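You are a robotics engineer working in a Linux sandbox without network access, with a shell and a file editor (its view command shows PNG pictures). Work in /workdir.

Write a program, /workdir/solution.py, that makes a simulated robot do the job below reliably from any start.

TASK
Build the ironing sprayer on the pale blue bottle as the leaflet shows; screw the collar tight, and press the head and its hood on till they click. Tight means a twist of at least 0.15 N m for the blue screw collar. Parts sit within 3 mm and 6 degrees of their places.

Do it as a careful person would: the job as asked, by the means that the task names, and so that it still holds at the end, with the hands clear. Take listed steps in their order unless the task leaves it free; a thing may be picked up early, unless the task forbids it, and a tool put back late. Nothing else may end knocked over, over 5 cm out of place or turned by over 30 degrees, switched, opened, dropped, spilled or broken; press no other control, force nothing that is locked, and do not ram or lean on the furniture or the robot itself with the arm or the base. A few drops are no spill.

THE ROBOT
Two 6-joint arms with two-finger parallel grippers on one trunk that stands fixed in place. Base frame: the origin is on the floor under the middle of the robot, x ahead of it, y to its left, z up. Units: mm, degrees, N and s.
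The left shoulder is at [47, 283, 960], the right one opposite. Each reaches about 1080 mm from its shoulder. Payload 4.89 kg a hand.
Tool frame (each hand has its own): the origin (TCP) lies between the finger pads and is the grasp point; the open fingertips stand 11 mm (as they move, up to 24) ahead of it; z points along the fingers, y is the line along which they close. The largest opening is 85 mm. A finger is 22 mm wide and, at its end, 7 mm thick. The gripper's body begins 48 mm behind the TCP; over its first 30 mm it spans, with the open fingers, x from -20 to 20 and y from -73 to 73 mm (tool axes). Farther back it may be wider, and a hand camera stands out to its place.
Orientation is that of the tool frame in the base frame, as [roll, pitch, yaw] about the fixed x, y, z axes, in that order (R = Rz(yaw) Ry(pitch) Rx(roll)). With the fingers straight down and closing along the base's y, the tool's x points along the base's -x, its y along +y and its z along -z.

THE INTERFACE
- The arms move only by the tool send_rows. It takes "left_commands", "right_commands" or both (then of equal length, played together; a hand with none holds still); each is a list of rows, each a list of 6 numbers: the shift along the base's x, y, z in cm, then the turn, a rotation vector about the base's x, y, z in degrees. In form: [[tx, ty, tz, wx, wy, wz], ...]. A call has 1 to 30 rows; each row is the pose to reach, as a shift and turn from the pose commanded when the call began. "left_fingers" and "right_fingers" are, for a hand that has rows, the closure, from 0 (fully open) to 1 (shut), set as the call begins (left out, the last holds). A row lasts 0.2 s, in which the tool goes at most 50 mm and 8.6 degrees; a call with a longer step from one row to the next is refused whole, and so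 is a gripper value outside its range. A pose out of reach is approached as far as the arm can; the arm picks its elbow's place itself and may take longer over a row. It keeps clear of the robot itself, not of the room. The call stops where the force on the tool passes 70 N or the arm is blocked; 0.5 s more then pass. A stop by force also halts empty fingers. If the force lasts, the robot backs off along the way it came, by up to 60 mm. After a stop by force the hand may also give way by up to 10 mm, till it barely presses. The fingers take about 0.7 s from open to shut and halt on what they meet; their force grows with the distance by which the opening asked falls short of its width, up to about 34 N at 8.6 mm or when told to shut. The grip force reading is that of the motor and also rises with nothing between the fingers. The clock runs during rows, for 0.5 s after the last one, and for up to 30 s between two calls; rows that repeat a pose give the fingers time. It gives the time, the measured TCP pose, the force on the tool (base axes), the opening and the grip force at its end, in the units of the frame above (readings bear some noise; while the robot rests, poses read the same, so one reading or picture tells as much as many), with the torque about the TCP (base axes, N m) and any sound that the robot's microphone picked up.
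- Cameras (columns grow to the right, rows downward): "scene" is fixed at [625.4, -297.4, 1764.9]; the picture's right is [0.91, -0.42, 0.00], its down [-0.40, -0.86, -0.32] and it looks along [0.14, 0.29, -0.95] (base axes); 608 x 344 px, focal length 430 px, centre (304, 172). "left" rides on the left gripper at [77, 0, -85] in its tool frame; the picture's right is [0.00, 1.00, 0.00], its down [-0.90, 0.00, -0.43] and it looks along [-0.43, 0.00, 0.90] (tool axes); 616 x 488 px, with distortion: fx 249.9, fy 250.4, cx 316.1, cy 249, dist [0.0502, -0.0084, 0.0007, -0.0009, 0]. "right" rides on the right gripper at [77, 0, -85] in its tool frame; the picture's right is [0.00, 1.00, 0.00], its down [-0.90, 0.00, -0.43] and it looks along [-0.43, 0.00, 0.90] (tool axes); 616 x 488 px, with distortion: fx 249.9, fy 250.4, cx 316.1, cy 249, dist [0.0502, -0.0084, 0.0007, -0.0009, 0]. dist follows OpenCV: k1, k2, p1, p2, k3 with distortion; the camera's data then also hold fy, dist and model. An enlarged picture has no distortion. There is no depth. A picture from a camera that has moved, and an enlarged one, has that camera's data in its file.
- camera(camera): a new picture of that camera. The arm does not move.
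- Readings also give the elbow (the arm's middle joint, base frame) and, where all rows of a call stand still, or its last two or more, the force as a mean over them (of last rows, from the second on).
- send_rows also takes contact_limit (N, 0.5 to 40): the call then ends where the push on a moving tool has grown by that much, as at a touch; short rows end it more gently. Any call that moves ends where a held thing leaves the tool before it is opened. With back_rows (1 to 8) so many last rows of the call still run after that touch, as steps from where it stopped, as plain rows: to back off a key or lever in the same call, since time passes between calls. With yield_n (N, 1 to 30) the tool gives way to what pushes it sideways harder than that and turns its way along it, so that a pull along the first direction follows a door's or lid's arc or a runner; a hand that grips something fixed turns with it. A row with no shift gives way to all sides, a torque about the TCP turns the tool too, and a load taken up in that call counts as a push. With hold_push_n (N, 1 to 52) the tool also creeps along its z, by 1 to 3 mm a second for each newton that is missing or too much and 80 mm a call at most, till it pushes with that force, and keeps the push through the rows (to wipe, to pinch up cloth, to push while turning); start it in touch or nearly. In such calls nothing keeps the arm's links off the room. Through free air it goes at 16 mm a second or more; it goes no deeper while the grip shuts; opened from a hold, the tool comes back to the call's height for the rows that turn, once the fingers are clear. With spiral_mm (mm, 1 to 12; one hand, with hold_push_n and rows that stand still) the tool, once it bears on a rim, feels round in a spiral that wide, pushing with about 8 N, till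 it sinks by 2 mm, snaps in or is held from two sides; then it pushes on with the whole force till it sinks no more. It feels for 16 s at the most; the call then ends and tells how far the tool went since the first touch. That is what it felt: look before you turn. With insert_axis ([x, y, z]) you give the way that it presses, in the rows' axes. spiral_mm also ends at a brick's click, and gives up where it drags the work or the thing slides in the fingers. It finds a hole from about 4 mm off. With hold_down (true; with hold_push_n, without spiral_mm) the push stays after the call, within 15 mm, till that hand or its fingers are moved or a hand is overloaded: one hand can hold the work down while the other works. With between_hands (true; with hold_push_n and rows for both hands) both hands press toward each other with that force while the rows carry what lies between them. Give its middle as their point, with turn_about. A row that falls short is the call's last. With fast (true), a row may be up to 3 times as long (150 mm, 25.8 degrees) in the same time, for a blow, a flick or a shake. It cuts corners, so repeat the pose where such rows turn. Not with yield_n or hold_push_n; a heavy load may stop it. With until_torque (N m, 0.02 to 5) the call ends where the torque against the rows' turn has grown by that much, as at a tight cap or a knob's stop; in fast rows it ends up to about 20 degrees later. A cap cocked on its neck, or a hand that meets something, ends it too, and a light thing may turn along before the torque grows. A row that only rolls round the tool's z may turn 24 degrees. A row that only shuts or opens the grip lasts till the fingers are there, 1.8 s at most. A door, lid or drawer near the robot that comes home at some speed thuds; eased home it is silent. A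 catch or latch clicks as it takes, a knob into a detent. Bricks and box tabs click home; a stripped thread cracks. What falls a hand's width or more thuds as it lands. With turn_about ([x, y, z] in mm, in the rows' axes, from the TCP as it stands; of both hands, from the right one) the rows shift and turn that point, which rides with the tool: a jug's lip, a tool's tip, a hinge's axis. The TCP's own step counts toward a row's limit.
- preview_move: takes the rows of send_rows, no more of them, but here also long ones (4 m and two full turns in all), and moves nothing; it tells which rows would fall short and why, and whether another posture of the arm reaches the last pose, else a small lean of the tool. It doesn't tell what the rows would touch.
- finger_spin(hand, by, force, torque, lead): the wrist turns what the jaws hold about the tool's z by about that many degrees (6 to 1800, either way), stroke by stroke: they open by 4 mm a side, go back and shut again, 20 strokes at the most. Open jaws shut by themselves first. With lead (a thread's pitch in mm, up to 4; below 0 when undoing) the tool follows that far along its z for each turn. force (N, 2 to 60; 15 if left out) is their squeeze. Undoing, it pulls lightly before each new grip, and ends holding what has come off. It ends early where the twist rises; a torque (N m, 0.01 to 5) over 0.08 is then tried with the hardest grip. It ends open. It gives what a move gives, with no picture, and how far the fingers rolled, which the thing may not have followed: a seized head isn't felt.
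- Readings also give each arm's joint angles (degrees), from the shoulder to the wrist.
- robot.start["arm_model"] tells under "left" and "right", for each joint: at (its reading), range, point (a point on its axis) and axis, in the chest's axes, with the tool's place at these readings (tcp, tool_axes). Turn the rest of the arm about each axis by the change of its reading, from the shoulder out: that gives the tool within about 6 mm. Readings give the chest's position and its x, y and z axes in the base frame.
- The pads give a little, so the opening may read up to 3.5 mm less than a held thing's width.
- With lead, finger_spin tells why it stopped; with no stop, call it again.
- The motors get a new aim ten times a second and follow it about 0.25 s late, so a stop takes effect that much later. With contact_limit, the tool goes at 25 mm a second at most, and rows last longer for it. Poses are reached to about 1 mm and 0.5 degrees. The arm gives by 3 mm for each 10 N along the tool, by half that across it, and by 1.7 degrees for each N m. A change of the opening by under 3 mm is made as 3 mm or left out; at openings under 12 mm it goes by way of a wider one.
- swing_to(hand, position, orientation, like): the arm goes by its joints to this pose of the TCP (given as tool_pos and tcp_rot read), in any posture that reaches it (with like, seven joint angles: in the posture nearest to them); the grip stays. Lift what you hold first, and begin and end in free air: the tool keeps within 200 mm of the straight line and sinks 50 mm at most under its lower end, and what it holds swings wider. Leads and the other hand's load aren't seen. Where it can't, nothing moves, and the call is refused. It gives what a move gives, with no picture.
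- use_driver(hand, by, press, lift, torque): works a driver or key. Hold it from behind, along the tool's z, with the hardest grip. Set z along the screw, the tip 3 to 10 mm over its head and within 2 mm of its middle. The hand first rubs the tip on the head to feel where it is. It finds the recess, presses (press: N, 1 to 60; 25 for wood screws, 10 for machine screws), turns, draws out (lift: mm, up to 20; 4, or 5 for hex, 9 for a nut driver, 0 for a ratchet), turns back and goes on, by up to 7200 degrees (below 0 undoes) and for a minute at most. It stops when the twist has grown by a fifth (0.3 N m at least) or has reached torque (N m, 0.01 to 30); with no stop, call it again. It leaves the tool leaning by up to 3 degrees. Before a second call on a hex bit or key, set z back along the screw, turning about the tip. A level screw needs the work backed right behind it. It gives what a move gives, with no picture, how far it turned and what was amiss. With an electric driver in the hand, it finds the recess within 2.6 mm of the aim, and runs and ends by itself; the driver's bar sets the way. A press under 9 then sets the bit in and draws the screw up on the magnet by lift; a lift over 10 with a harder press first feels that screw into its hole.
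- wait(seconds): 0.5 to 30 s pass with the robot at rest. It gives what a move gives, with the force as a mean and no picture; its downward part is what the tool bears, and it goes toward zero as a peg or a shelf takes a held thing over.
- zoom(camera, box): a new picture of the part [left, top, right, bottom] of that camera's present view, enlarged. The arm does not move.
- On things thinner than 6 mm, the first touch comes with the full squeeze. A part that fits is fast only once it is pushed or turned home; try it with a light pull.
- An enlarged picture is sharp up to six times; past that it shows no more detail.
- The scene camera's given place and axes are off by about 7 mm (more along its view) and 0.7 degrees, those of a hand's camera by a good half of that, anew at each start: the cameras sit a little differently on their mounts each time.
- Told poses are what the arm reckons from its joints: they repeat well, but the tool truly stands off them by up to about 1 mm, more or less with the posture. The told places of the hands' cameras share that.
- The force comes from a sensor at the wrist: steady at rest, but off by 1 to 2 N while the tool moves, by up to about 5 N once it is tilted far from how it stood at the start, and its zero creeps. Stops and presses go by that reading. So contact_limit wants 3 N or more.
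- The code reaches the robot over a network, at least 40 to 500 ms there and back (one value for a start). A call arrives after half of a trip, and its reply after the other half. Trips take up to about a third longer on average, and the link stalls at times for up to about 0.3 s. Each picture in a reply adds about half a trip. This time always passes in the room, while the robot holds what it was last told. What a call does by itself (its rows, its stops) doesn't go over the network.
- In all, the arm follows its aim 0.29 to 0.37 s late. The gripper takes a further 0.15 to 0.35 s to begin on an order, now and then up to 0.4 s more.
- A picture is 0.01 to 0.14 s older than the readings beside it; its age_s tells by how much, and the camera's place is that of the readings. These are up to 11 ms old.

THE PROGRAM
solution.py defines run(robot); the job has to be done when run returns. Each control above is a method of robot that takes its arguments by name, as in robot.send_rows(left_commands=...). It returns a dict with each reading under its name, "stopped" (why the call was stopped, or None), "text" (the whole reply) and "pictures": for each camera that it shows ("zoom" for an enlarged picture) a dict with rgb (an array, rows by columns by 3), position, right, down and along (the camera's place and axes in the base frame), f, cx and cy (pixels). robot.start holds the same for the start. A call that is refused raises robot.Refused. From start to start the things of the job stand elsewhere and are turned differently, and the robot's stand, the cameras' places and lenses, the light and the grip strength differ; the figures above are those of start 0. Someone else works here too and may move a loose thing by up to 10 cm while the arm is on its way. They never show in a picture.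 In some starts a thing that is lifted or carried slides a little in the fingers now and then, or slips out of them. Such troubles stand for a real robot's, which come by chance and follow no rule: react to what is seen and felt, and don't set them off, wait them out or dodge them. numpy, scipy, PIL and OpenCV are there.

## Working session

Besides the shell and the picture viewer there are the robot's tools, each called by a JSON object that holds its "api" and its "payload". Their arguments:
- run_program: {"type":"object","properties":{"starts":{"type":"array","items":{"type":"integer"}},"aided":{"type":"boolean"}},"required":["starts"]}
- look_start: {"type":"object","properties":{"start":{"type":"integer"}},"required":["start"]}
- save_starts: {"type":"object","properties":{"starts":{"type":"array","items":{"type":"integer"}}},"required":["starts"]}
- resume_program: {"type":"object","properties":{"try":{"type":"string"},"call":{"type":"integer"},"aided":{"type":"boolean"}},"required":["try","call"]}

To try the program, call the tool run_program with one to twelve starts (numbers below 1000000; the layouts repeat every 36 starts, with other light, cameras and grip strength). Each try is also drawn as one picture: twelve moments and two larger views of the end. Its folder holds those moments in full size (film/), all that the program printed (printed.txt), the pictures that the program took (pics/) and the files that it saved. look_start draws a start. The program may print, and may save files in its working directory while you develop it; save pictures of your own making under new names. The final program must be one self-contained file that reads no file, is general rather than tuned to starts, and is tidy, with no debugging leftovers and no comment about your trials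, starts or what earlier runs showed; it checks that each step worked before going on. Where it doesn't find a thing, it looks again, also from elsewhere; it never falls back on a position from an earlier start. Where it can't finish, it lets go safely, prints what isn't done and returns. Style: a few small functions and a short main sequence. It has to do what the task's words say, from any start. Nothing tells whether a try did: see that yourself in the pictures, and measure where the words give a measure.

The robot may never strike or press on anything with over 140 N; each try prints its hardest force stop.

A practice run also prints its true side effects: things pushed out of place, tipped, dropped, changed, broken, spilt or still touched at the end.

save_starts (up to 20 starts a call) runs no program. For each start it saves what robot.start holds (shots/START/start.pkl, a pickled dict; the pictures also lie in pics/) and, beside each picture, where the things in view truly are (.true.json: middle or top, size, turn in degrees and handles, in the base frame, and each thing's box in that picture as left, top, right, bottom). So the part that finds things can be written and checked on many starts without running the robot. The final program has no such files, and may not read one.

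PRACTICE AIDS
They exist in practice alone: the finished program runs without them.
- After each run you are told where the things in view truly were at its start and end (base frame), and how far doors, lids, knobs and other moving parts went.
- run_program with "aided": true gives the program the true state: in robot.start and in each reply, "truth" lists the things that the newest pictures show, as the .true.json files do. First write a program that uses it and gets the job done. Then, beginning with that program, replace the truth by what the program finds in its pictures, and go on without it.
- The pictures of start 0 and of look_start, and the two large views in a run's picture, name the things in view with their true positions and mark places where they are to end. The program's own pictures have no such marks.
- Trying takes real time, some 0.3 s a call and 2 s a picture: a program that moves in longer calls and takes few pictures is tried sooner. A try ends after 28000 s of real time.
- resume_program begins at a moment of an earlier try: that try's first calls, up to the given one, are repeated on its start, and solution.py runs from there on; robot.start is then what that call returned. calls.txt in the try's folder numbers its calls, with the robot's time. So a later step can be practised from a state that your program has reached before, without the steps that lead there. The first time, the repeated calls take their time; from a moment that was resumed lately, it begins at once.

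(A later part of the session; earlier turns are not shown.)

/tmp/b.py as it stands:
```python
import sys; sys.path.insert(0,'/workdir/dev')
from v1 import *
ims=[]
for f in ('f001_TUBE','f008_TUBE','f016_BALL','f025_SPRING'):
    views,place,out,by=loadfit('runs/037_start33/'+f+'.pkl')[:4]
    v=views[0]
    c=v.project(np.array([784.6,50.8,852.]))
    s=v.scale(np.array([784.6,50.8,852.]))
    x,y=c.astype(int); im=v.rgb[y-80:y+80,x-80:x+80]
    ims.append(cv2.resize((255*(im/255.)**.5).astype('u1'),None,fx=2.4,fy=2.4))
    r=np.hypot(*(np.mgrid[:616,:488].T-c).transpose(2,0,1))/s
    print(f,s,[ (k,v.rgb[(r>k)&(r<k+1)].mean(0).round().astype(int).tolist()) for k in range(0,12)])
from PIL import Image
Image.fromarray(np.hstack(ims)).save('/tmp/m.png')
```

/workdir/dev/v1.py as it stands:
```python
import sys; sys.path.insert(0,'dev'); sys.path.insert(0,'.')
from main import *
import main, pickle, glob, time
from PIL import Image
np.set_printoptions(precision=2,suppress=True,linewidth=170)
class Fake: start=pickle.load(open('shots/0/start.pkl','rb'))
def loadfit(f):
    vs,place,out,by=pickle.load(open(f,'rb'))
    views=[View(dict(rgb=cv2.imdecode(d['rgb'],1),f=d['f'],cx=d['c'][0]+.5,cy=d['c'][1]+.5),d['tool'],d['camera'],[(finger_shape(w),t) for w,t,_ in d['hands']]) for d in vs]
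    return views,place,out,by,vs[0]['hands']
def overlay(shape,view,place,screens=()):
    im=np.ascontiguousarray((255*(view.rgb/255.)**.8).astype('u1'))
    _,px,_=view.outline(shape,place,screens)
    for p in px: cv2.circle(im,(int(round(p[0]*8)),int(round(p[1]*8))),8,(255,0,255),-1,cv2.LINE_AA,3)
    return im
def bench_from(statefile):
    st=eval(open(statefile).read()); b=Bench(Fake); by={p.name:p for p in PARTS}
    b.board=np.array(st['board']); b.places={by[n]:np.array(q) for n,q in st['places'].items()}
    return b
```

```bash
cd /workdir && cp dev/a.py dev/a_v3.py && cp dev/b.py dev/b_v3.py && wc dev/a.py dev/b.py dev/dbg.py && cat dev/a.py
```

```text
  360  2140 16494 dev/a.py
 1034  6637 52349 dev/b.py
  127   535  8219 dev/dbg.py
 1521  9312 77062 total
"""Build the ironing sprayer. Lengths are in mm, angles in degrees, poses are 4 x 4 matrices."""
from collections import Counter, namedtuple
from functools import lru_cache
from itertools import product

import cv2
import numpy as np
from scipy.ndimage import map_coordinates, maximum_filter1d
from scipy.optimize import least_squares
from scipy.spatial import ConvexHull
from scipy.spatial.transform import Rotation


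class Trouble(Exception):
    """A step did not come out as it should."""


class InPlace(Exception):
    """A part that was looked for is in its place already."""


# ---------------------------------------------------------------- poses

def pose(position=(0, 0, 0), rotation=None):
    result = np.eye(4)
    result[:3, 3] = position
    if rotation is not None:
        result[:3, :3] = rotation
    return result


def turn(vector):
    return Rotation.from_rotvec(vector, degrees=True).as_matrix()


def turn_vector(rotation):
    return Rotation.from_matrix(rotation).as_rotvec(degrees=True)


def spin(yaw):
    return turn([0, 0, yaw])


def tipped(pitch, roll=0.0):
    return pose(rotation=turn([roll, pitch, 0]))


def attitude(yaw, lean=0.0):
    """Fingers down; a positive lean swings the camera up over the fingertips."""
    return spin(yaw) @ turn([0, lean, 0]) @ np.diag([-1.0, 1.0, -1.0])


def apply(frame, points):
    return np.asarray(points, float) @ frame[:3, :3].T + frame[:3, 3]


def shifted(frame, shift):
    return pose(frame[:3, 3] + shift, frame[:3, :3])


def raised(frame, height):
    return shifted(frame, [0, 0, height])


def nudged(frame, change):
    """The frame shifted by change[:3] and turned about its origin by change[3:]."""
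    return pose(frame[:3, 3] + change[:3], turn(change[3:]) @ frame[:3, :3])


def wrap(angle):
    return (angle + 180) % 360 - 180


def heading(vector):
    return np.degrees(np.arctan2(vector[1], vector[0]))


def tilt(frame):
    return np.degrees(np.arccos(np.clip(frame[2, 2], -1, 1)))


inv = np.linalg.inv
norm = np.linalg.norm


# ---------------------------------------------------------------- shapes

def line(start, end, spacing=0.8):
    start, end = np.array(start, float), np.array(end, float)
    count = int(np.clip(norm(end - start) / spacing, 2, 40))
    points = start + np.outer((np.arange(count) + 0.5) / count, end - start)
    return np.c_[points, np.tile((end - start) / norm(end - start), (count, 1))]


def ring(radius, height):
    a = np.linspace(0, 2 * np.pi, int(30 + 4 * radius), endpoint=False)
    return np.c_[radius * np.cos(a), radius * np.sin(a), height + 0 * a, -np.sin(a), np.cos(a), 0 * a]


class Lathe:
    """A round body: rows of (height, inner radius, outer radius), and its edges worth fitting."""

    def __init__(self, rows, rings, walls=()):
        self.rows, self.walls = np.array(rows, float), walls
        self.rings = [ring(*each) for each in rings]

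    def edges(self, eye):
        sides = []
        for radius, low, high in self.walls:
            if norm(eye[:2]) > max(3 * radius, 0.3 * abs(eye[2])):
                for sign in (1, -1):
                    x, y, _ = spin(heading(eye) + sign * np.degrees(np.arccos(radius / norm(eye[:2]))))[:, 0] * radius
                    sides.append(line([x, y, low], [x, y, high]))
        return np.vstack(self.rings + sides)

    def holds(self, points):
        radius, z = norm(points[..., :2], axis=-1), points[..., 2]
        heights, inner, outer = self.rows.T
        return ((z > heights[0]) & (z < heights[-1] - 0.1)
                & (radius > np.interp(z, heights, inner) + 0.1) & (radius < np.interp(z, heights, outer) - 0.1))


class Ball:
    def __init__(self, radius):
        self.radius = radius

    def edges(self, eye):
        facing = Rotation.align_vectors([eye - [0, 0, self.radius]], [[0, 0, 1]])[0].as_matrix()
        outline = ring(self.radius, 0)
        return np.c_[outline[:, :3] @ facing.T + [0, 0, self.radius], outline[:, 3:] @ facing.T]

    def holds(self, points):
        return norm(points - [0, 0, self.radius], axis=-1) < self.radius - 0.2


class Hull:
    """A convex body along x: rows of (x, bottom, top, half width), grown all round by its edges' radius."""

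    def __init__(self, rows, radius=0.0):
        corners = np.array([[x, side * half, z] for x, low, high, half in rows for side in (1, -1) for z in (low, high)])
        rounding = np.array([turn([0, up, 0])[:, 0] @ spin(yaw) for up in range(-90, 91, 30) for yaw in range(0, 360, 30)])
        hull = ConvexHull((corners[:, None] + radius * rounding).reshape(-1, 3) if radius else corners)
        self.faces, self.low, self.high = np.unique(hull.equations.round(6), axis=0), hull.min_bound, hull.max_bound
        ridges = [(hull.points[np.delete(hull.simplices[face], k)], hull.equations[[face, beside]])
                  for face, others in enumerate(hull.neighbors) for k, beside in enumerate(others) if face < beside]
        self.ridges = [(line(*ends), faces) for ends, faces in ridges if norm(ends[0] - ends[1]) > 2.5]

    def edges(self, eye):
        return np.vstack([points for points, faces in self.ridges if np.prod(faces @ [*eye, 1]) < 0])

    def holds(self, points):
        inside = ((points > self.low) & (points < self.high)).all(axis=-1)
        near = points[inside]
        inside[inside] = np.all([near @ face[:3] + face[3] < -0.1 for face in self.faces], axis=0)
        return inside


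class Marks:
    """Lines on a body's flat face, which looks along z."""

    def __init__(self, *lines):
        self.lines = np.vstack(lines)

    def edges(self, eye):
        return self.lines if eye[2] > 0.2 * norm(eye) else self.lines[:0]

    def holds(self, points):
        return np.zeros(points.shape[:-1], bool)


class Group:
    """Shapes fixed to each other, each with its pose in the group."""

    def __init__(self, *members):
        self.members = [member if isinstance(member, tuple) else (member, pose()) for member in members]

    def edges(self, eye):
        found = [(shape.edges(apply(inv(place), eye)), place) for shape, place in self.members]
        return np.vstack([np.c_[apply(place, e[:, :3]), e[:, 3:] @ place[:3, :3].T] for e, place in found])

    def holds(self, points):
        return np.any([shape.holds(apply(inv(place), points)) for shape, place in self.members], axis=0)


def block(x0, x1, half, z0, z1, radius=0.0):
    return Hull([(x, z0 + radius, z1 - radius, half - radius) for x in (x0 + radius, x1 - radius)], radius)


NECK = Lathe([(-22, 11.5, 13.85), (0, 11.5, 13.85)], [(11.5, 0), (13.85, 0)])
SEAL = Lathe([(0, 9.3, 11.2), (6, 9.3, 11.2), (6.1, 9.3, 13.9), (8, 9.3, 13.9), (8.5, 9.8, 13.9), (9, 10.3, 13.4)],
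             [(13.9, 8.5), (13.9, 6.3), (10.3, 9), (11.2, 0)], [(11.2, 0, 6)])
BARREL = Lathe([(0, 3.4, 8.5), (3, 7, 9), (49, 7, 9), (49.1, 7, 13.9), (50.8, 7, 13.9), (51.5, 7.7, 13.9), (52, 8.2, 13.4)],
               [(13.9, 51.5), (13.9, 49.4), (8.2, 52), (7, 50.8), (8.5, 0)], [(9, 4, 48)])
TUBE = Lathe([(0, -1, 2.9), (72.4, -1, 2.9), (73.2, -1, 6.55), (78, 3, 6.55), (79.4, 4, 6.55), (80, 4.5, 6)],
             [(6.55, 79.4), (6.55, 73.3), (4.5, 80), (3.05, 78)], [(2.9, 3, 72), (6.55, 73.5, 79)])
BALL = Ball(4.3)
SPRING = Lathe([(0, 5.3, 6.3), (24, 5.3, 6.3)], [(6.3, 23.3), (5.3, 0.7), (6.3, 0.5)], [(6.3, 0, 24)])
PISTON = Lathe([(0, -1, 5.5), (2, -1, 6.7), (9, -1, 6.7), (9.1, -1, 3.6), (43, -1, 3.6), (46, -1, 2.3)],
               [(6.7, 8.8), (6.7, 2), (2.3, 46), (3.6, 43)], [(3.6, 9, 43), (6.7, 2, 9)])
BUSH = Lathe([(0, 3.9, 6.6), (5, 3.9, 6.6), (5.1, 3.9, 13.9), (7.5, 3.9, 13.9), (8, 4.1, 13.4)],
             [(13.9, 7.5), (13.9, 5.2), (4, 7.9)], [(6.6, 1, 5)])
COLLAR = Lathe([(0, 15, 17.9), (18.5, 15, 17.9), (18.6, 4.9, 17.5), (21, 4.9, 17.5), (21.5, 4.9, 17)],
               [(17.5, 21), (4.9, 21.5), (17.8, 0)], [(17.9, 0, 18)])
NOSE = Hull([(16, 14.5, 21.5, 3.5), (39.7, 14.5, 21.5, 3.5), (41.8, 15.5, 20.5, 2.5)])
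HEAD = Group(block(-20, 16, 9, 9, 27, 2), NOSE, Lathe([(0, -1, 9), (9, -1, 9)], [(9, 0.4)], [(9, 0.5, 8.5)]))
BLADE = [(8, -4.8, 5, 7), (17.5, -3.4, 3.6, 7), (28.5, -1, 4.6, 6.8), (38.5, 3.2, 8.2, 6.6), (46.3, 9.7, 13.4, 6.4)]
TRIGGER = Group(block(-5, 5, 8, -8, 8), *[(Hull(rows), tipped(90)) for rows in zip(BLADE, BLADE[1:])])
SOCKET = Marks(*[line(spin(yaw) @ [half, -half, 0], spin(yaw) @ [half, half, 0], 0.5) for yaw in range(0, 360, 90) for half in (3.7, 4.85)])
NOZZLE = Group(block(0, 18.8, 8, -8, 8), (SOCKET, tipped(-90)), (Marks(ring(3.6, 19.3)), tipped(90)))
HOOD = Hull([(-19.5, 5.9, 15.4, 10.5), (-15.6, 2, 19.8, 10.5), (0.6, 2, 21.4, 10.5), (17.6, 2, 19.7, 10.5)], 2)


# ---------------------------------------------------------------- seeing

CAMERA = pose([76.7, 0, -84.8], np.array([[0, 1, 0], [-0.9039, 0, -0.4278], [-0.4278, 0, 0.9039]]).T)


def fingertip(width):
    """How far the fingertips stand ahead of the TCP at this opening."""
    return np.sqrt(57.5 ** 2 - (width / 2 - 5.5) ** 2) - 33


def finger_shape(width):
    """The fingers and their links, as far as they hide things from a camera (tool frame)."""
    tip = fingertip(width)
    boxes = [(11.3, -0.3, 7.5, tip - 38, tip + 0.3), (8, 7, 14, tip - 38, tip - 3), (20, -3, 30, tip - 90, tip - 33),
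             (20, -width / 2, 0, -90, -48)]
    return Group(*[(block(-x, x, (far - near) / 2, low, high), pose([0, side * (width + near + far) / 2, 0]))
                   for x, near, far, low, high in boxes for side in (1, -1)])


class View:
    """An enlarged (so undistorted) picture with the pose of its camera."""

    def __init__(self, picture, tool, camera, screens):
        self.rgb, self.tool, self.camera, self.screens = picture["rgb"], tool, camera, screens
        self.focal, self.centre = picture["f"], np.array([picture["cx"], picture["cy"]]) - 0.5
        self.image = cv2.GaussianBlur(np.log(self.rgb + np.float32(20)), (0, 0), 1.3)
        self.slope = np.stack(np.gradient(self.image, axis=(1, 0)), axis=-1)
        self.grain = max(float(np.median(norm(self.slope[::4, ::4, :, 0], axis=-1))), 0.002)

    @property
    def eye(self):
        return self.camera[:3, 3]

    def project(self, points):
        seen = apply(inv(self.camera), points)
        return self.centre + self.focal * seen[..., :2] / seen[..., 2:]

    def point(self, pixel, height):
        """Where the ray through a pixel meets the level plane at this height."""
        pixel = (np.asarray(pixel, float) - self.centre) / self.focal
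        ray = np.concatenate([pixel, np.ones_like(pixel[..., :1])], axis=-1) @ self.camera[:3, :3].T
        return self.eye + ray * (height - self.eye[2]) / ray[..., 2:]

    def scale(self, point):
        return self.focal / apply(inv(self.camera), point)[2]

    def outline(self, shape, place, screens=()):
        """The shape's unhidden edge points (its own frame), their pixels and their normals in the picture."""
        edges = shape.edges(apply(inv(place), self.eye))
        points = apply(place, edges[:, :3])
        toward = (self.eye - points) / norm(self.eye - points, axis=1, keepdims=True)
        rays = points[:, None] + toward[:, None] * np.geomspace(0.5, 90, 45)[:, None]
        keep = np.ones(len(points), bool)
        for body, where in [(shape, place), *self.screens, *screens]:
            keep &= ~body.holds(apply(inv(where), rays)).any(axis=1)
        pixels = self.project(points)
        along = self.project(points + 0.01 * edges[:, 3:] @ place[:3, :3].T) - pixels
        keep &= norm(along, axis=1) > 0.002 * self.scale(place[:3, 3])
        normals = along[:, ::-1] * [1, -1] / (norm(along, axis=1, keepdims=True) + 1e-12)
        return edges[keep, :3], pixels[keep], normals[keep]

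    def support(self, pixels, normals, shifts):
        """For each shift of an outline: how much of it then lies on edges of the picture."""
        codes, back = np.unique(np.rint(shifts / 2) @ [1, 1j], return_inverse=True)
        every = len(pixels) // 150 + 1
        spots = np.rint(pixels[::every] + 2 * np.c_[codes.real, codes.imag][:, None]).astype(int)
        spots = np.clip(spots, 0, np.array(self.rgb.shape[1::-1]) - 1)
        across = norm(np.einsum("spck,pk->spc", self.slope[spots[..., 1], spots[..., 0]], normals[::every]), axis=-1)
        return every * (across / (across + 8 * self.grain)).sum(axis=1)[back]

    def nearest_edges(self, pixels, normals, span):
        """For each outline point: the offset of the clearest edge near it, and how much to trust that edge."""
        steps = np.arange(-np.ceil(span) - 1, np.ceil(span) + 1.1, 0.5)
        spots = pixels[:, None] + steps[:, None] * normals[:, None]
        colours = np.stack([map_coordinates(self.image[..., c], [spots[..., 1], spots[..., 0]], order=1, mode="nearest")
                            for c in range(3)], axis=-1)
        slope, steps = norm(colours[:, 2:] - colours[:, :-2], axis=-1), steps[1:-1]
        before, peak, after = slope[:, :-2], slope[:, 1:-1], slope[:, 2:]
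        merit = (peak >= before) * (peak >= after) * peak * np.exp(-0.5 * (steps[1:-1] / span) ** 2)
        at = np.arange(len(pixels)), merit.argmax(axis=1)
        fine = 0.25 * (before - after)[at] / ((before - 2 * peak + after)[at] - 1e-9)
        trust = np.clip((peak[at] / self.grain - 2) / 4, 0, 1) * (merit[at] > 0)
        return steps[1:-1][at[1]] + np.clip(fine, -0.5, 0.5), trust


def matches(shape, place, view, span, screens=()):
    """Edge points of the shape with the picture's edges that they belong to; span is in mm."""
    points, pixels, normals = view.outline(shape, place, screens)
    offsets, trust = view.nearest_edges(pixels, normals, max(2.0, span * view.scale(place[:3, 3])))
    return points, pixels + offsets[:, None] * normals, normals, trust


def misfit(place, view, match):
    points, found, normals, trust = match
    return ((view.project(apply(place, points)) - found) * normals).sum(axis=1) * trust


def best_shift(shape, views, place, ranges, screens):
    """The shift, within the columns of `ranges` either way, that lays the shape best on the pictures' edges."""
    step = 2.5 / max(view.scale(place[:3, 3]) for view in views)
    counts = np.minimum(norm(ranges, axis=0) // step, 40)
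    grid = np.stack(np.meshgrid(*[np.arange(-n, n + 1) / max(n, 1) for n in counts]), axis=-1).reshape(-1, 3)
    shifts, support = grid @ ranges.T, np.zeros(len(grid))
    for view in views:
        points, pixels, normals = view.outline(shape, place, screens)
        if len(points):
            middle = apply(place, points.mean(axis=0))
            support += view.support(pixels, normals, view.project(middle + shifts) - view.project(middle))
    return shifts[np.argmax((support + 1) * (1 - 0.05 * norm(grid, axis=1) ** 2))]


def fit(shape, views, place, give, reach=0.0, screens=(), axes=np.eye(3)):
    """Fit a shape to one or two pictures. give: the doubt along and about the axes. Returns the pose and a score from 0 to 1.
    Two cameras never quite agree across their lines of sight; there the first one is believed."""
    basis = np.kron(np.eye(2), axes) * give
    if reach:
        place = shifted(place, best_shift(shape, views, place, basis[:3, :3] * reach / max(give[:3]), screens))
    basis = basis[:, np.flatnonzero(give)]
    skew = np.cross(views[0].eye - place[:3, 3], views[-1].eye - place[:3, 3])
    skew /= norm(skew) + 1
    values = np.zeros(basis.shape[1] + 1)

    def places(v):
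        return [nudged(shifted(place, k * v[-1] * skew), basis @ v[:-1]) for k in range(len(views))]

    for span in (0.9, 0.5, 0.3, 0.2):
        found = [matches(shape, each, view, span, screens) for each, view in zip(places(values), views)]

        def residuals(v):
            errors = np.concatenate([misfit(*each) for each in zip(places(v), views, found)])
            return np.r_[errors / (1 + (errors / (5 * span)) ** 2) ** 0.4, 3 * v]

        values = least_squares(residuals, values, method="lm", max_nfev=60).x
    good = [match[3] * (abs(misfit(each, view, match)) < max(1.2, 0.25 * view.scale(place[:3, 3])))
            for each, view, match in zip(places(values), views, found)]
    return places(values)[0], float(sum(map(np.sum, good)) / max(sum(map(len, good)), 20))


def best_fit(fits, enough):
    """The best of some (pose, score) pairs; none are drawn after one that is good enough."""
    tried = []
    for each in fits:
        tried.append(each)
        if each[1] > enough:
            break
    return max(tried, key=lambda each: each[1], default=(None, 0))
```

```bash
cd /workdir && sed -n 1,480p dev/b.py
```

```text
# ---------------------------------------------------------------- the arms

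STRETCH = 812


class Hand:
    """One arm with its gripper and camera. It may hold a part: load is its grip on it, and ready tells
    whether the part can be mounted with that grip."""

    def __init__(self, robot, side):
        self.robot, self.side = robot, side
        self.sign = 1 if side == "left" else -1
        self.base = np.array(robot.start["chest position"]) + [60, 420 * self.sign, 0]
        self.parking = pose([460, 350 * self.sign, 1110], attitude(-40 * self.sign, -15))
        self.mount, self.bias = CAMERA, np.zeros(3)
        self.other, self.elbow_room = None, np.inf
        self.part, self.load, self.ready, self.clicked = None, None, False, False
        self.read(robot.start)
        self.aim = self.tool

    def read(self, reply):
        rotation = Rotation.from_euler("xyz", reply[self.side + "_tcp_rot"], degrees=True).as_matrix()
        self.tool = pose(reply[self.side + "_tool_pos"] + self.bias, rotation)
        self.twist = reply[self.side + "_torque"][2]
        self.width = reply[self.side + "_grip_width"]
        self.text = reply["text"]

    def posture(self, tool):
        """The arm's heading, the way from its shoulder to its wrist, and the last joint's angle for a tool pose."""
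        wrist = apply(tool, [0, 0, -242]) - self.base
        bearing = heading(wrist) + self.sign * np.degrees(np.arcsin(min(1, 134 / norm(wrist[:2]))))
        across = spin(bearing)[:, 1]
        link = np.cross(tool[:3, 2], across)
        link /= norm(link)
        wrist = wrist - 100 * link
        last = np.degrees(np.arctan2(np.cross(tool[:3, 0], -link) @ tool[:3, 2], -link @ tool[:3, 0]))
        return bearing, wrist - across * (wrist @ across), last

    def reaches(self, tool, spare=9):
        _, wrist, last = self.posture(tool)
        return norm(wrist) < STRETCH - spare and abs(last) < 169 and self.sign * (self.base + wrist)[1] < self.elbow_room

    def within_reach(self, tool):
        """The pose, drawn toward the shoulder if it lies too far out."""
        wrist = self.posture(tool)[1]
        return shifted(tool, -wrist * [1, 1, 0] * max(0, norm(wrist) - STRETCH) * norm(wrist) / norm(wrist[:2]) ** 2)

    def yaw(self, tool):
        """The tool's yaw, counted on from the arm's heading so that it follows the last joint."""
        bearing = self.posture(tool)[0]
        return bearing + wrap(heading(tool[:3, 1]) - 90 - bearing)

    def between(self, start, end, step):
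        """Poses from start to end; the turn about the vertical goes the way the last joint allows."""
        yaws = self.yaw(start), self.yaw(end)
        leans = [spin(-yaw) @ tool[:3, :3] for yaw, tool in zip(yaws, (start, end))]
        swing, shift = turn_vector(leans[1] @ leans[0].T), end[:3, 3] - start[:3, 3]
        count = int(max(norm(shift) / step, np.hypot(yaws[1] - yaws[0], norm(swing)) / 7.5)) + 1
        poses = [self.within_reach(pose(start[:3, 3] + shift * k, spin(yaws[0] + (yaws[1] - yaws[0]) * k) @ turn(swing * k) @ leans[0]))
                 for k in np.arange(1, count + 1) / count]
        longest = max(norm(a[:3, 3] - b[:3, 3]) for a, b in zip([start] + poses, poses))
        return poses if longest < 48 or step < 3 else self.between(start, end, step * 0.7)

    def play(self, poses, **options):
        """Run through the poses. Returns whether a limit among the options ended the move."""
        for first in range(0, len(poses), 22):
            batch = poses[first:first + 22]
            rows = [[*(p[:3, 3] - self.aim[:3, 3]) / 10, *turn_vector(p[:3, :3] @ self.aim[:3, :3].T)] for p in batch]
            reply = self.robot.send_rows(**{self.side + "_commands": np.round(rows, 4).tolist()}, **options)
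            self.read(reply)
            self.other.read(reply)
            stop = reply["stopped"]
            self.aim = self.tool if stop or "out of reach" in self.text else batch[-1]
            self.clicked |= "snap" in self.text
            if "thud" in self.text or stop and "asked" not in stop:
                raise Trouble(stop or "something fell")
            if stop:
                return True
        return False

    def move(self, *goals, step=36.0, **options):
        poses = [self.aim]
        for goal in goals:
            poses += self.between(poses[-1], self.within_reach(goal), step)
        return self.play(poses[1:] + poses[-1:], **options)

    def travel(self, goal, height=1000):
        """Go to a pose by way of the free air above the board."""
        self.aim = self.tool
        self.move(*[raised(each, max(0, height - each[2, 3])) for each in (self.aim, goal)], goal)

    def park(self):
        if norm(self.tool - self.parking) > 10:
            self.travel(self.parking, 1030)

    def settle(self, goal):
        """Go to a pose close by and correct what the joints leave over."""
        self.move(goal, step=15)
        for _ in range(2):
            error = np.r_[goal[:3, 3] - self.tool[:3, 3], turn_vector(goal[:3, :3] @ self.tool[:3, :3].T)]
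            if norm(error[:3]) < 0.4 and norm(error[3:]) < 0.5:
                break
            self.play([nudged(self.aim, 0.8 * error)] * 2)

    def glide(self, goal, **options):
        """Move slowly from a settled pose, keeping its correction."""
        return self.move(shifted(self.aim, goal[:3, 3] - self.tool[:3, 3]), step=3, **options)

    def open_to(self, width):
        self.play([self.aim] * 2, **{self.side + "_fingers": float(np.clip(1 - width / 85.5, 0, 1))})

    def release(self, lift):
        """Open the fingers a little and go up."""
        self.part, self.load, self.ready = None, None, False
        self.open_to(self.width + 11)
        self.move(raised(self.aim, lift), step=15)

    def look(self, point, size):
        """A picture that shows at least `size` mm around the point."""
        seen = apply(inv(self.tool @ self.mount), point)
        u, v = np.array([316, 249]) + 250 * seen[:2] / seen[2]
        half = np.clip(250 * size / seen[2], 41, 244) * np.array([616 / 488, 1])
        u, v = np.clip([u, v], half, [616, 488] - half)
        box = np.round([u - half[0], v - half[1], u + half[0], v + half[1]]).tolist()
        picture = self.robot.zoom(camera=self.side, box=box)["pictures"]["zoom"]
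        axes = np.array([picture["right"], picture["down"], picture["along"]]).T
        tool = pose(self.tool[:3, 3], Rotation.from_matrix(axes @ CAMERA[:3, :3].T).as_matrix())
        screens = [(finger_shape(hand.width), hand.tool) for hand in (self, self.other)]
        return View(picture, tool, tool @ self.mount, screens)

    def look_with_both(self, point, size):
        return [self.look(point, size), self.other.look(point, size)]

    def vantage(self, point, yaw, lean, distance, above=0.0):
        """The tool pose from which the camera sees the point `above` degrees off its axis, away from the fingers."""
        rotation = attitude(yaw, lean)
        ray = apply(self.mount, distance * turn([above, 0, 0])[:, 2])
        return pose(np.asarray(point) - rotation @ ray, rotation)

    def toward(self, frame):
        return heading(frame[:3, 3] - self.base)

    def watch(self, rim, work_heading):
        """Stand off to the side of the other hand, which points along work_heading, and face the bottle's top."""
        self.open_to(85.5)
        self.travel(self.vantage(apply(rim, [0, 0, 25]), work_heading - 95 * self.sign, -42, 285), 1030)


def calibrate(hand, rim):
    """Find how the hand's camera sits on its mount from several views of the bottle's rim. Returns the rim's pose."""
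    views, values = [], np.zeros(9)
    for yaw, lean, distance, above in ((-45, -38, 190, 5), (0, -45, 170, 10), (45, -35, 280, 5), (130, 38, 260, 10),
                                       (155, 35, 170, -10), (155, 42, 280, -10)):
        hand.move(hand.vantage(rim[:3, 3], hand.toward(rim) + hand.sign * yaw, lean, distance, above))
        views.append(hand.look(rim[:3, 3], 32))

    def residuals(values):
        for view in views:
            view.camera = view.tool @ CAMERA @ nudged(pose(), values[:6])
        errors = [misfit(shifted(rim, values[6:]), view, match) for view, match in found]
        return np.r_[np.concatenate(errors), values[:3] / 4, values[3:6] / 0.4]

    for doubt, reach, fewest in ((5, 15, 3), (2, 4, 4), (1, 0, 5)):
        fits = [fit(NECK, [view], shifted(rim, values[6:]), [doubt] * 3 + [0] * 3, reach) for view in views]
        found = [(view, matches(NECK, seen, view, 0.2)) for view, (seen, score) in zip(views, fits) if score > 0.65]
        if len(found) < fewest:
            raise Trouble("the bottle's neck is not seen clearly")
        values = least_squares(residuals, values, loss="soft_l1", f_scale=0.7).x
        residuals(values)
    hand.mount = CAMERA @ nudged(pose(), values[:6])
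    return shifted(rim, values[6:])


@lru_cache(maxsize=None)
def gripper_points(width):
    """Points all over the gripper, its camera and its wrist (tool frame), as it opens by 9 mm from this width."""
    tip, half = fingertip(width), width / 2
    boxes = [(-11, 11, half, half + 12, tip - 38, tip), (-8, 8, half + 12, half + 18.5, tip - 38, tip - 5),
             (-19, 19, half, half + 34.5, tip - 50, tip - 34), (-20, 20, 0, half / 2 + 50, -50, tip - 50),
             (-20, 20, 0, half / 4 + 63, -95, -50), (-38, 38, 0, 38, -200, -95), (-50, 50, 0, 50, -290, -200),
             (38, 98, 0, 15, -125, -81), (-60, -28, 0, 24, -125, -78)]
    points = []
    for box in boxes:
        spacing = 4 if box[4] > -40 else 9
        axes = [np.linspace(low, high, int((high - low) / spacing) + 2) for low, high in zip(box[::2], box[1::2])]
        points.append(np.stack(np.meshgrid(*axes), axis=-1).reshape(-1, 3))
    points = np.vstack(points)
    return np.vstack([points, points * [1, -1, 1]])


# ---------------------------------------------------------------- the parts and their board

MAT_HEIGHT = 762.0
RIM_HEIGHT = 124.5
ROD_TOP = 36.5
NOSE_HEADING = 89.0

# Hues as log(red / green) and log(blue / green), taken against the mat's own.
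HUES = {"mat": (0, 0), "grey": (0.19, 0.04), "wood": (0.42, -0.22), "wood's edge": (0.2, -0.12), "pale": (-0.07, 0.17),
        "blue": (-0.2, 0.42), "green": (-0.42, -0.3), "red": (0.95, -0.06), "yellow": (0.34, -0.8)}

# The board's woodwork and the bottle, about the bottle's axis: x, y, half side, corner radius, top.
FIXTURES = [(0, 0, 42, 0, 28), (0, 0, 17, 12, 85), (0, 0, 0, 29, 102), (0, 0, 0, 16, 125), (-120, 110, 0, 11, 14),
            (-120, 175, 0, 15, 23), (-120, 240, 0, 8.5, 40), (-15, 120, 0, 4, 15), (-15, 185, 0, 4, 11),
            (-15, 250, 0, 12.5, 7), (-120, -110, 0, 6, 13), (-120, -269, 0, 8, 24), (-10, -137.5, 9, 0, 76), (-10, -205, 9, 0, 14)]
POST = block(-23.5, -5.5, 9, -63, 12.5)


Grip = namedtuple("Grip", "tool width")


def pad_grip(point, width, yaw, lean, pad=(-11, 0)):
    """The grip that lays a spot of the pads (across the finger, back from its tip) on a point."""
    rotation = attitude(yaw, lean)
    return Grip(pose(np.asarray(point) - rotation @ [pad[0], 0, fingertip(width) - pad[1]], rotation), width)


def corner_grips(width, contact, *setbacks):
    """Grips on a round part with the pads' corners, which touch it from a given height up."""
    return [pad_grip([-back, 0, contact - back * np.tan(np.radians(lean))], width, 180, lean) for back in setbacks for lean in (35, 45, 22)]


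class Part:
    """look: its hue and range of shades. stand: its holder on the board, if it has one.
    seat: its place on the rim, or on the head for the head's own parts.
    rests: the ways in which it can lie on the mat, and grips: those that it is mounted with; the best come first."""

    def __init__(self, name, shape, look, stand, seat, squeeze, rests, grips):
        self.name, self.shape, (self.hue, self.shade) = name, shape, look
        self.stand, self.seat = stand and pose(stand, spin(90)), pose(seat)
        self.squeeze, self.grips = squeeze, grips
        grid = np.mgrid[-25:45:0.6, -18.3:18.4:0.6, -48.3:82:0.9].reshape(3, -1).T
        inside = grid[shape.holds(grid)]
        self.cloud = inside[np.random.default_rng(0).permutation(len(inside))[:3000]]
        self.low, self.high = inside.min(axis=0), inside.max(axis=0)
        self.middle, self.size = (self.low + self.high) / 2, norm(self.high - self.low) / 2
        self.rests = [raised(rest, 0.3 - apply(rest, inside)[:, 2].min()) for rest in rests]
        self.round = isinstance(shape, (Lathe, Ball))

    def spins_freely(self, place):
        return self.round and abs(place[2, 2]) > 0.9

    def alike(self, place):
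        """The poses that cannot be told from this one."""
        if self.spins_freely(place):
            return [place @ pose(rotation=spin(yaw)) for yaw in range(0, 360, 6)]
        return [place @ tipped(0, roll) for roll in range(0, 360, 90)] if self.shape is NOZZLE else [place]


DARK, ANY, LIGHT = (-3, -0.25), (-3, 3), (0.1, 3)
UP, OVER, SIDES = tipped(0), tipped(180), [tipped(0, 90), tipped(0, -90)]
seal = Part("seal", SEAL, ("grey", DARK), (-120, 110, 8), (0, 0, -6), 3.5, [UP, tipped(66), OVER], corner_grips(27.8, 3, 0.8))
barrel = Part("barrel", BARREL, ("grey", LIGHT), (-120, 175, 0), (0, 0, -46), 5, [UP, tipped(84), OVER], corner_grips(27.8, 41, 4, 9))
tube = Part("dip tube", TUBE, ("grey", LIGHT), (-120, 240, 0), (0, 0, -113.5), 5, [tipped(87)], corner_grips(13.1, 69, 3.5, 11))
ball = Part("ball", BALL, ("grey", ANY), (-15, 120, 15.7), (0, 0, -36.8), 3.5, [UP],
            corner_grips(8.6, 0.6, 0.8) + corner_grips(8.6, 2, 0.8))
spring = Part("spring", SPRING, ("grey", ANY), (-15, 185, 0), (0, 0, -33.5), 3.5, [UP, tipped(90)], corner_grips(12.6, 15.1, 3, 8, 12))
piston = Part("piston", PISTON, ("green", ANY), (-15, 250, 0), (0, 0, -9.5), 5, [UP, tipped(95)], corner_grips(7.2, 33.8, 4, 11))
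bush = Part("bush", BUSH, ("yellow", ANY), (-120, -110, 8), (0, 0, 1), 5, [UP, OVER],
            corner_grips(27.8, 0.5, 1.2) + corner_grips(27.8, 2.4, 0.8))
collar = Part("collar", COLLAR, ("blue", ANY), None, (0, 0, -9.5), 5, [UP, tipped(90), OVER], corner_grips(35.8, 7, 2, 7))
head = Part("head", HEAD, ("grey", LIGHT), (-120, -269, 14), (0, 0, 25.5), 8, [UP, *SIDES, tipped(-90), OVER],
            [pad_grip([0, 0, 18.3], 18, 180, 45, (0, 9))])
trigger = Part("trigger", TRIGGER, ("blue", ANY), (-10, -123.5, 63.5), (21.2, 0, 17.8), 6, [tipped(-82), *SIDES, tipped(99)],
               [pad_grip([-5.5, 0, 12.5], 16, 180, lean, (-12, 20)) for lean in (28, 36, 45)] + [pad_grip([11.6, 0, -11], 16, 0, 45)])
nozzle = Part("nozzle", NOZZLE, ("red", ANY), (-10, -214.4, 22), (26.3, 0, 17.8), 6, [UP, tipped(90), tipped(-90)],
              [pad_grip([13.5, 0, -4], 16, 180, lean) for lean in (45, 52)])
hood = Part("hood", HOOD, ("blue", ANY), None, (-4, 0, 9.2), 8, [UP, *SIDES, tipped(90), tipped(-90), OVER],
            [pad_grip([-1, 0, 15], 25, 180, 45, (0, 9))])
PARTS = [seal, barrel, tube, ball, spring, piston, bush, collar, head, trigger, nozzle, hood]
HIDDEN = [tube, ball, spring]


class Ground:
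    """A height map of what stands on the board, to tell how much room a gripper or a part has."""

    def __init__(self, board, points):
        self.board = board
        heights = np.full((800, 1400), -50, "f4")
        np.maximum.at(heights, self.cells(points), points[:, 2])
        discs = {gap: cv2.getStructuringElement(cv2.MORPH_ELLIPSE, (2 * gap + 3,) * 2) for gap in (1, 2, 3, 5, 8)}
        self.levels = {gap: np.maximum(cv2.dilate(heights, disc) + gap, 0.8) for gap, disc in discs.items()}

    @staticmethod
    def cells(points):
        return tuple(np.clip(np.rint(points[:, :2]).astype(int) + [500, 700], 0, [799, 1399]).T)

    def room(self, frame, points):
        points = apply(inv(self.board) @ frame, points)
        cells = self.cells(points)
        return max([gap for gap, heights in self.levels.items() if (points[:, 2] > heights[cells]).all()], default=0)


class Bench:
    """The two arms, the board (origin under the bottle's axis) and what is known of the parts: where each was last seen,
    which may have fallen over, how far those on the nose stand forward, and the steps done."""

    def __init__(self, robot):
        self.left, self.right = self.hands = Hand(robot, "left"), Hand(robot, "right")
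        self.left.other, self.right.other = self.right, self.left
        self.board, self.places, self.upset, self.slack, self.done = None, {}, set(), {}, []

    @property
    def rim(self):
        return raised(self.board, RIM_HEIGHT)

    @property
    def mounted(self):
        return [part for part in PARTS if any(step.part is part for step in self.done)]

    def seat(self, part):
        """Where a part belongs; for the collar, where it lies before it is screwed down."""
        if part is head:
            return head_pose(self, working_heading(self))
        return self.rim if part is collar else (self.rim if part.round else self.places[head]) @ part.seat

    def hands_near(self, part):
        """Both hands, the one on the part's side first."""
        return self.hands[::1 if (inv(self.board) @ self.places.get(part, self.board))[1, 3] > -20 else -1]

    def on_stand(self, part):
        return part.stand is not None and norm((self.places[part] - self.board @ part.stand)[:3, 3]) < 5

    def ground(self, but):
        """Everything but one part and the holder that it sits on."""
        grid = np.mgrid[-40:41, -40:41].reshape(2, -1).T
        points = [apply(inv(self.board) @ place, part.cloud) for part, place in self.places.items() if part is not but]
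        for x, y, half, radius, top in FIXTURES:
            if not (self.on_stand(but) and norm(but.stand[:2, 3] - [x, y]) < 20):
                inside = grid[norm(np.maximum(abs(grid) - half, 0), axis=1) <= radius]
                points.append(np.c_[inside + [x, y], np.full(len(inside), top)])
        return Ground(self.board, np.vstack(points))

    def stack(self):
        """The neck with what shows of the round parts on it."""
        shown = [part for part in self.mounted if part in (seal, barrel, piston, bush, collar)]
        return Group(NECK, *[(part.shape, part.seat) for part in shown])


# ---------------------------------------------------------------- finding things

def mat_pixels(view):
    red, green, blue = cv2.GaussianBlur(view.image, (0, 0), 1.5).transpose(2, 0, 1)
    mask = (2 * green - red - blue > 0.16) & (green - red > 0.03) & (green - blue > 0.03)
    _, labels, stats, _ = cv2.connectedComponentsWithStats(cv2.morphologyEx(mask.astype("u1"), cv2.MORPH_OPEN, np.ones((5, 5))))
    return np.isin(labels, 1 + np.flatnonzero(stats[1:, 4] > 0.1 * stats[1:, 4].max(initial=0)))


def find_board(bench):
    """Find the green mat, then the bottle on it, and set both cameras and arms by the bottle's rim."""
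    for x, y in ((800, 60), (720, 0), (880, 120)):
        points = []
        for hand in bench.hands:
            spot = [x, y + 220 * hand.sign, MAT_HEIGHT]
            hand.move(hand.vantage(spot, 0, -5, 520, 15))
            view = hand.look(spot, 1000)
            points += view.point(np.argwhere(mat_pixels(view))[::7, ::-1], MAT_HEIGHT)[:, :2].tolist()
        middle, sides, angle = cv2.minAreaRect(np.float32(points or [[0, 0]]))
        if abs(np.sort(sides) - [335, 895]).max() > 35:
            continue
        rim = pose([*middle, MAT_HEIGHT], spin((angle + 45) % 90 - 45)) @ pose([45, 0, RIM_HEIGHT])
        bench.left.elbow_room = rim[1, 3] + 490
        try:
            bench.right.park()
            rim = calibrate(bench.left, rim)
            bench.left.park()
            bench.right.bias += (rim - calibrate(bench.right, rim))[:3, 3]
            bench.right.park()
        except Trouble:
            continue
        bench.board = raised(rim, -RIM_HEIGHT)
        return [survey(bench, hand) for hand in bench.hands]
    raise Trouble("the board with the bottle is not seen")


def patches(view, board):
    """Patches on the mat that are not of its colour: (hue, shade, pixels)."""
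    colour = view.image - np.median(view.image[mat_pixels(view)], axis=0)
    nearest = norm((colour[..., ::2] - colour[..., 1:2])[:, :, None] - np.array([*HUES.values()]), axis=-1).argmin(axis=-1)

    def level(height):
        return apply(inv(board), view.point(np.mgrid[:616, :488].T, board[2, 3] + height))[..., :2]

    on_mat = (abs(level(0) + [45, 0]) < [160, 444]).all(axis=-1)
    for height, radius in ((40, 28), (65, 28), (90, 28), (125, 22), (165, 30)):
        on_mat &= norm(level(height), axis=-1) > radius
    for index, hue in enumerate(HUES):
        mask = cv2.morphologyEx(((nearest == index) & on_mat).astype("u1"), cv2.MORPH_OPEN, np.ones((3, 3)))
        count, labels, stats, _ = cv2.connectedComponentsWithStats(mask)
        for label in range(1, count):
            if 20 < stats[label, 4] < 9000 and any(part.hue == hue for part in PARTS):
                yield hue, colour[labels == label].mean(), np.argwhere(labels == label)[:, ::-1]


def silhouette(view, part, place):
    """The pixels that a part covers."""
    pixels = np.rint(view.project(apply(place, part.cloud))).astype(int)
    corner = pixels.min(axis=0) - 4
    mask = np.zeros(pixels.max(axis=0) - corner + 5, "u1")
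    mask[tuple((pixels - corner).T)] = 1
    return np.argwhere(cv2.morphologyEx(mask, cv2.MORPH_CLOSE, np.ones((4, 4)))) + corner


def overlap(pixels, others):
    shared = len(np.intersect1d(pixels @ [1, 4096], others @ [1, 4096], assume_unique=True))
    return shared / (len(pixels) + len(others) - shared)


def laid_over(view, pixels, part, place):
    """Shift a part over the mat until it covers a patch: (overlap, pose)."""
    height = apply(place, part.middle)[2]
    middle = view.point(pixels.mean(axis=0), height)
    place = shifted(place, middle - apply(place, part.middle))
    covered = silhouette(view, part, place)
    slip = np.rint(pixels.mean(axis=0) - covered.mean(axis=0)).astype(int)
    return overlap(covered + slip, pixels), shifted(place, middle - view.point(covered.mean(axis=0), height))


def explanations(bench, view, pixels, part):
    """How well the part, on its holder or loose on the mat, would account for a patch: (merit, pose)."""
    if part.stand is not None:
        yield 1.6 * overlap(silhouette(view, part, bench.board @ part.stand), pixels), bench.board @ part.stand
    for rest in part.rests if part in bench.upset else [rest for rest in part.rests if tilt(rest) < 1]:
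        yaws = [0] if part.spins_freely(rest) else range(0, 360, 8)
        laid = [laid_over(view, pixels, part, bench.board @ pose(rotation=spin(yaw)) @ rest) for yaw in yaws]
        peaks = maximum_filter1d([merit for merit, _ in laid], 5, mode="wrap")
        yield from (each for each, peak in zip(laid, peaks) if each[0] == peak)


def sightings(bench, view):
    """For each loose part, the poses in which it accounts for a patch about as well as any part does; the best first."""
    seen = {part: [] for part in PARTS if part not in bench.mounted}
    for hue, shade, pixels in patches(view, bench.board):
        options = [(merit, place, part) for part in seen if part.hue == hue and part.shade[0] < shade < part.shade[1]
                   for merit, place in explanations(bench, view, pixels, part)]
        least = max([0.55] + [merit - 0.15 for merit, _, _ in options])
        for merit, place, part in options:
            if merit > least:
                seen[part].append((merit, place))
    return {part: sorted(ranked, key=lambda each: -each[0]) for part, ranked in seen.items() if ranked}


def survey(bench, hand, shift=(0, 0)):
    """Look over the hand's half of the board and note where the loose parts are. Returns their sightings."""
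    spot = apply(bench.board, [-70, 185 * hand.sign, 0])
    hand.other.park()
    hand.travel(shifted(hand.vantage(spot, 0, -10, 400, 15), [shift[0], shift[1] * hand.sign, 0]), 1030)
    seen = sightings(bench, hand.look(spot, 215))
    bench.places.update({part: ranked[0][1] for part, ranked in seen.items() if ranked[0][0] > 0.75})
    return seen


def fit_loose(part, shape, views, place, reach):
    """Fit a part that rests on the mat or on its holder."""
    lying, free = tilt(place) > 1, part.spins_freely(place)
    give, middle = [3, 3, 0.5 * lying, 1.5 * lying, 1.5 * lying, 0 if free else 5], pose(apply(place, part.middle))
    starts = [middle @ pose(rotation=spin(yaw)) @ inv(middle) @ place for yaw in ([0] if free else [0, 4, -4, 8, -8])]
    return best_fit((fit(shape, views, start, give, reach) for start in starts), 0.85)


def inspect(hand, part, places):
    """Decide between poses of a part by close looks from two sides. Returns the best with its score."""
    middle, views = apply(places[0], part.middle), []
    for swing, lean in ((-50, -12), (50, -12)):
        hand.travel(hand.vantage(middle, hand.toward(places[0]) + swing, lean, 260))
        views.append(hand.look(middle, part.size + 10))
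    return best_fit((fit_loose(part, part.shape, views, place, 5) for place in places), 1)


def find(bench, part):
    """Look for a part, from other places too if need be, and note its pose."""
    hands = bench.hands_near(part)
    for shift in ((0, 0), (0, 0), (110, -120), (-40, 70)):
        for hand in hands:
            ranked = survey(bench, hand, shift).get(part, [])
            places = [place for merit, place in ranked[:12] if merit > ranked[0][0] - 0.12]
            if places:
                place, score = inspect(hand, part, places) if len(places) > 1 or ranked[0][0] < 0.8 else (places[0], 1)
                if score > 0.45:
                    bench.places[part] = place
```

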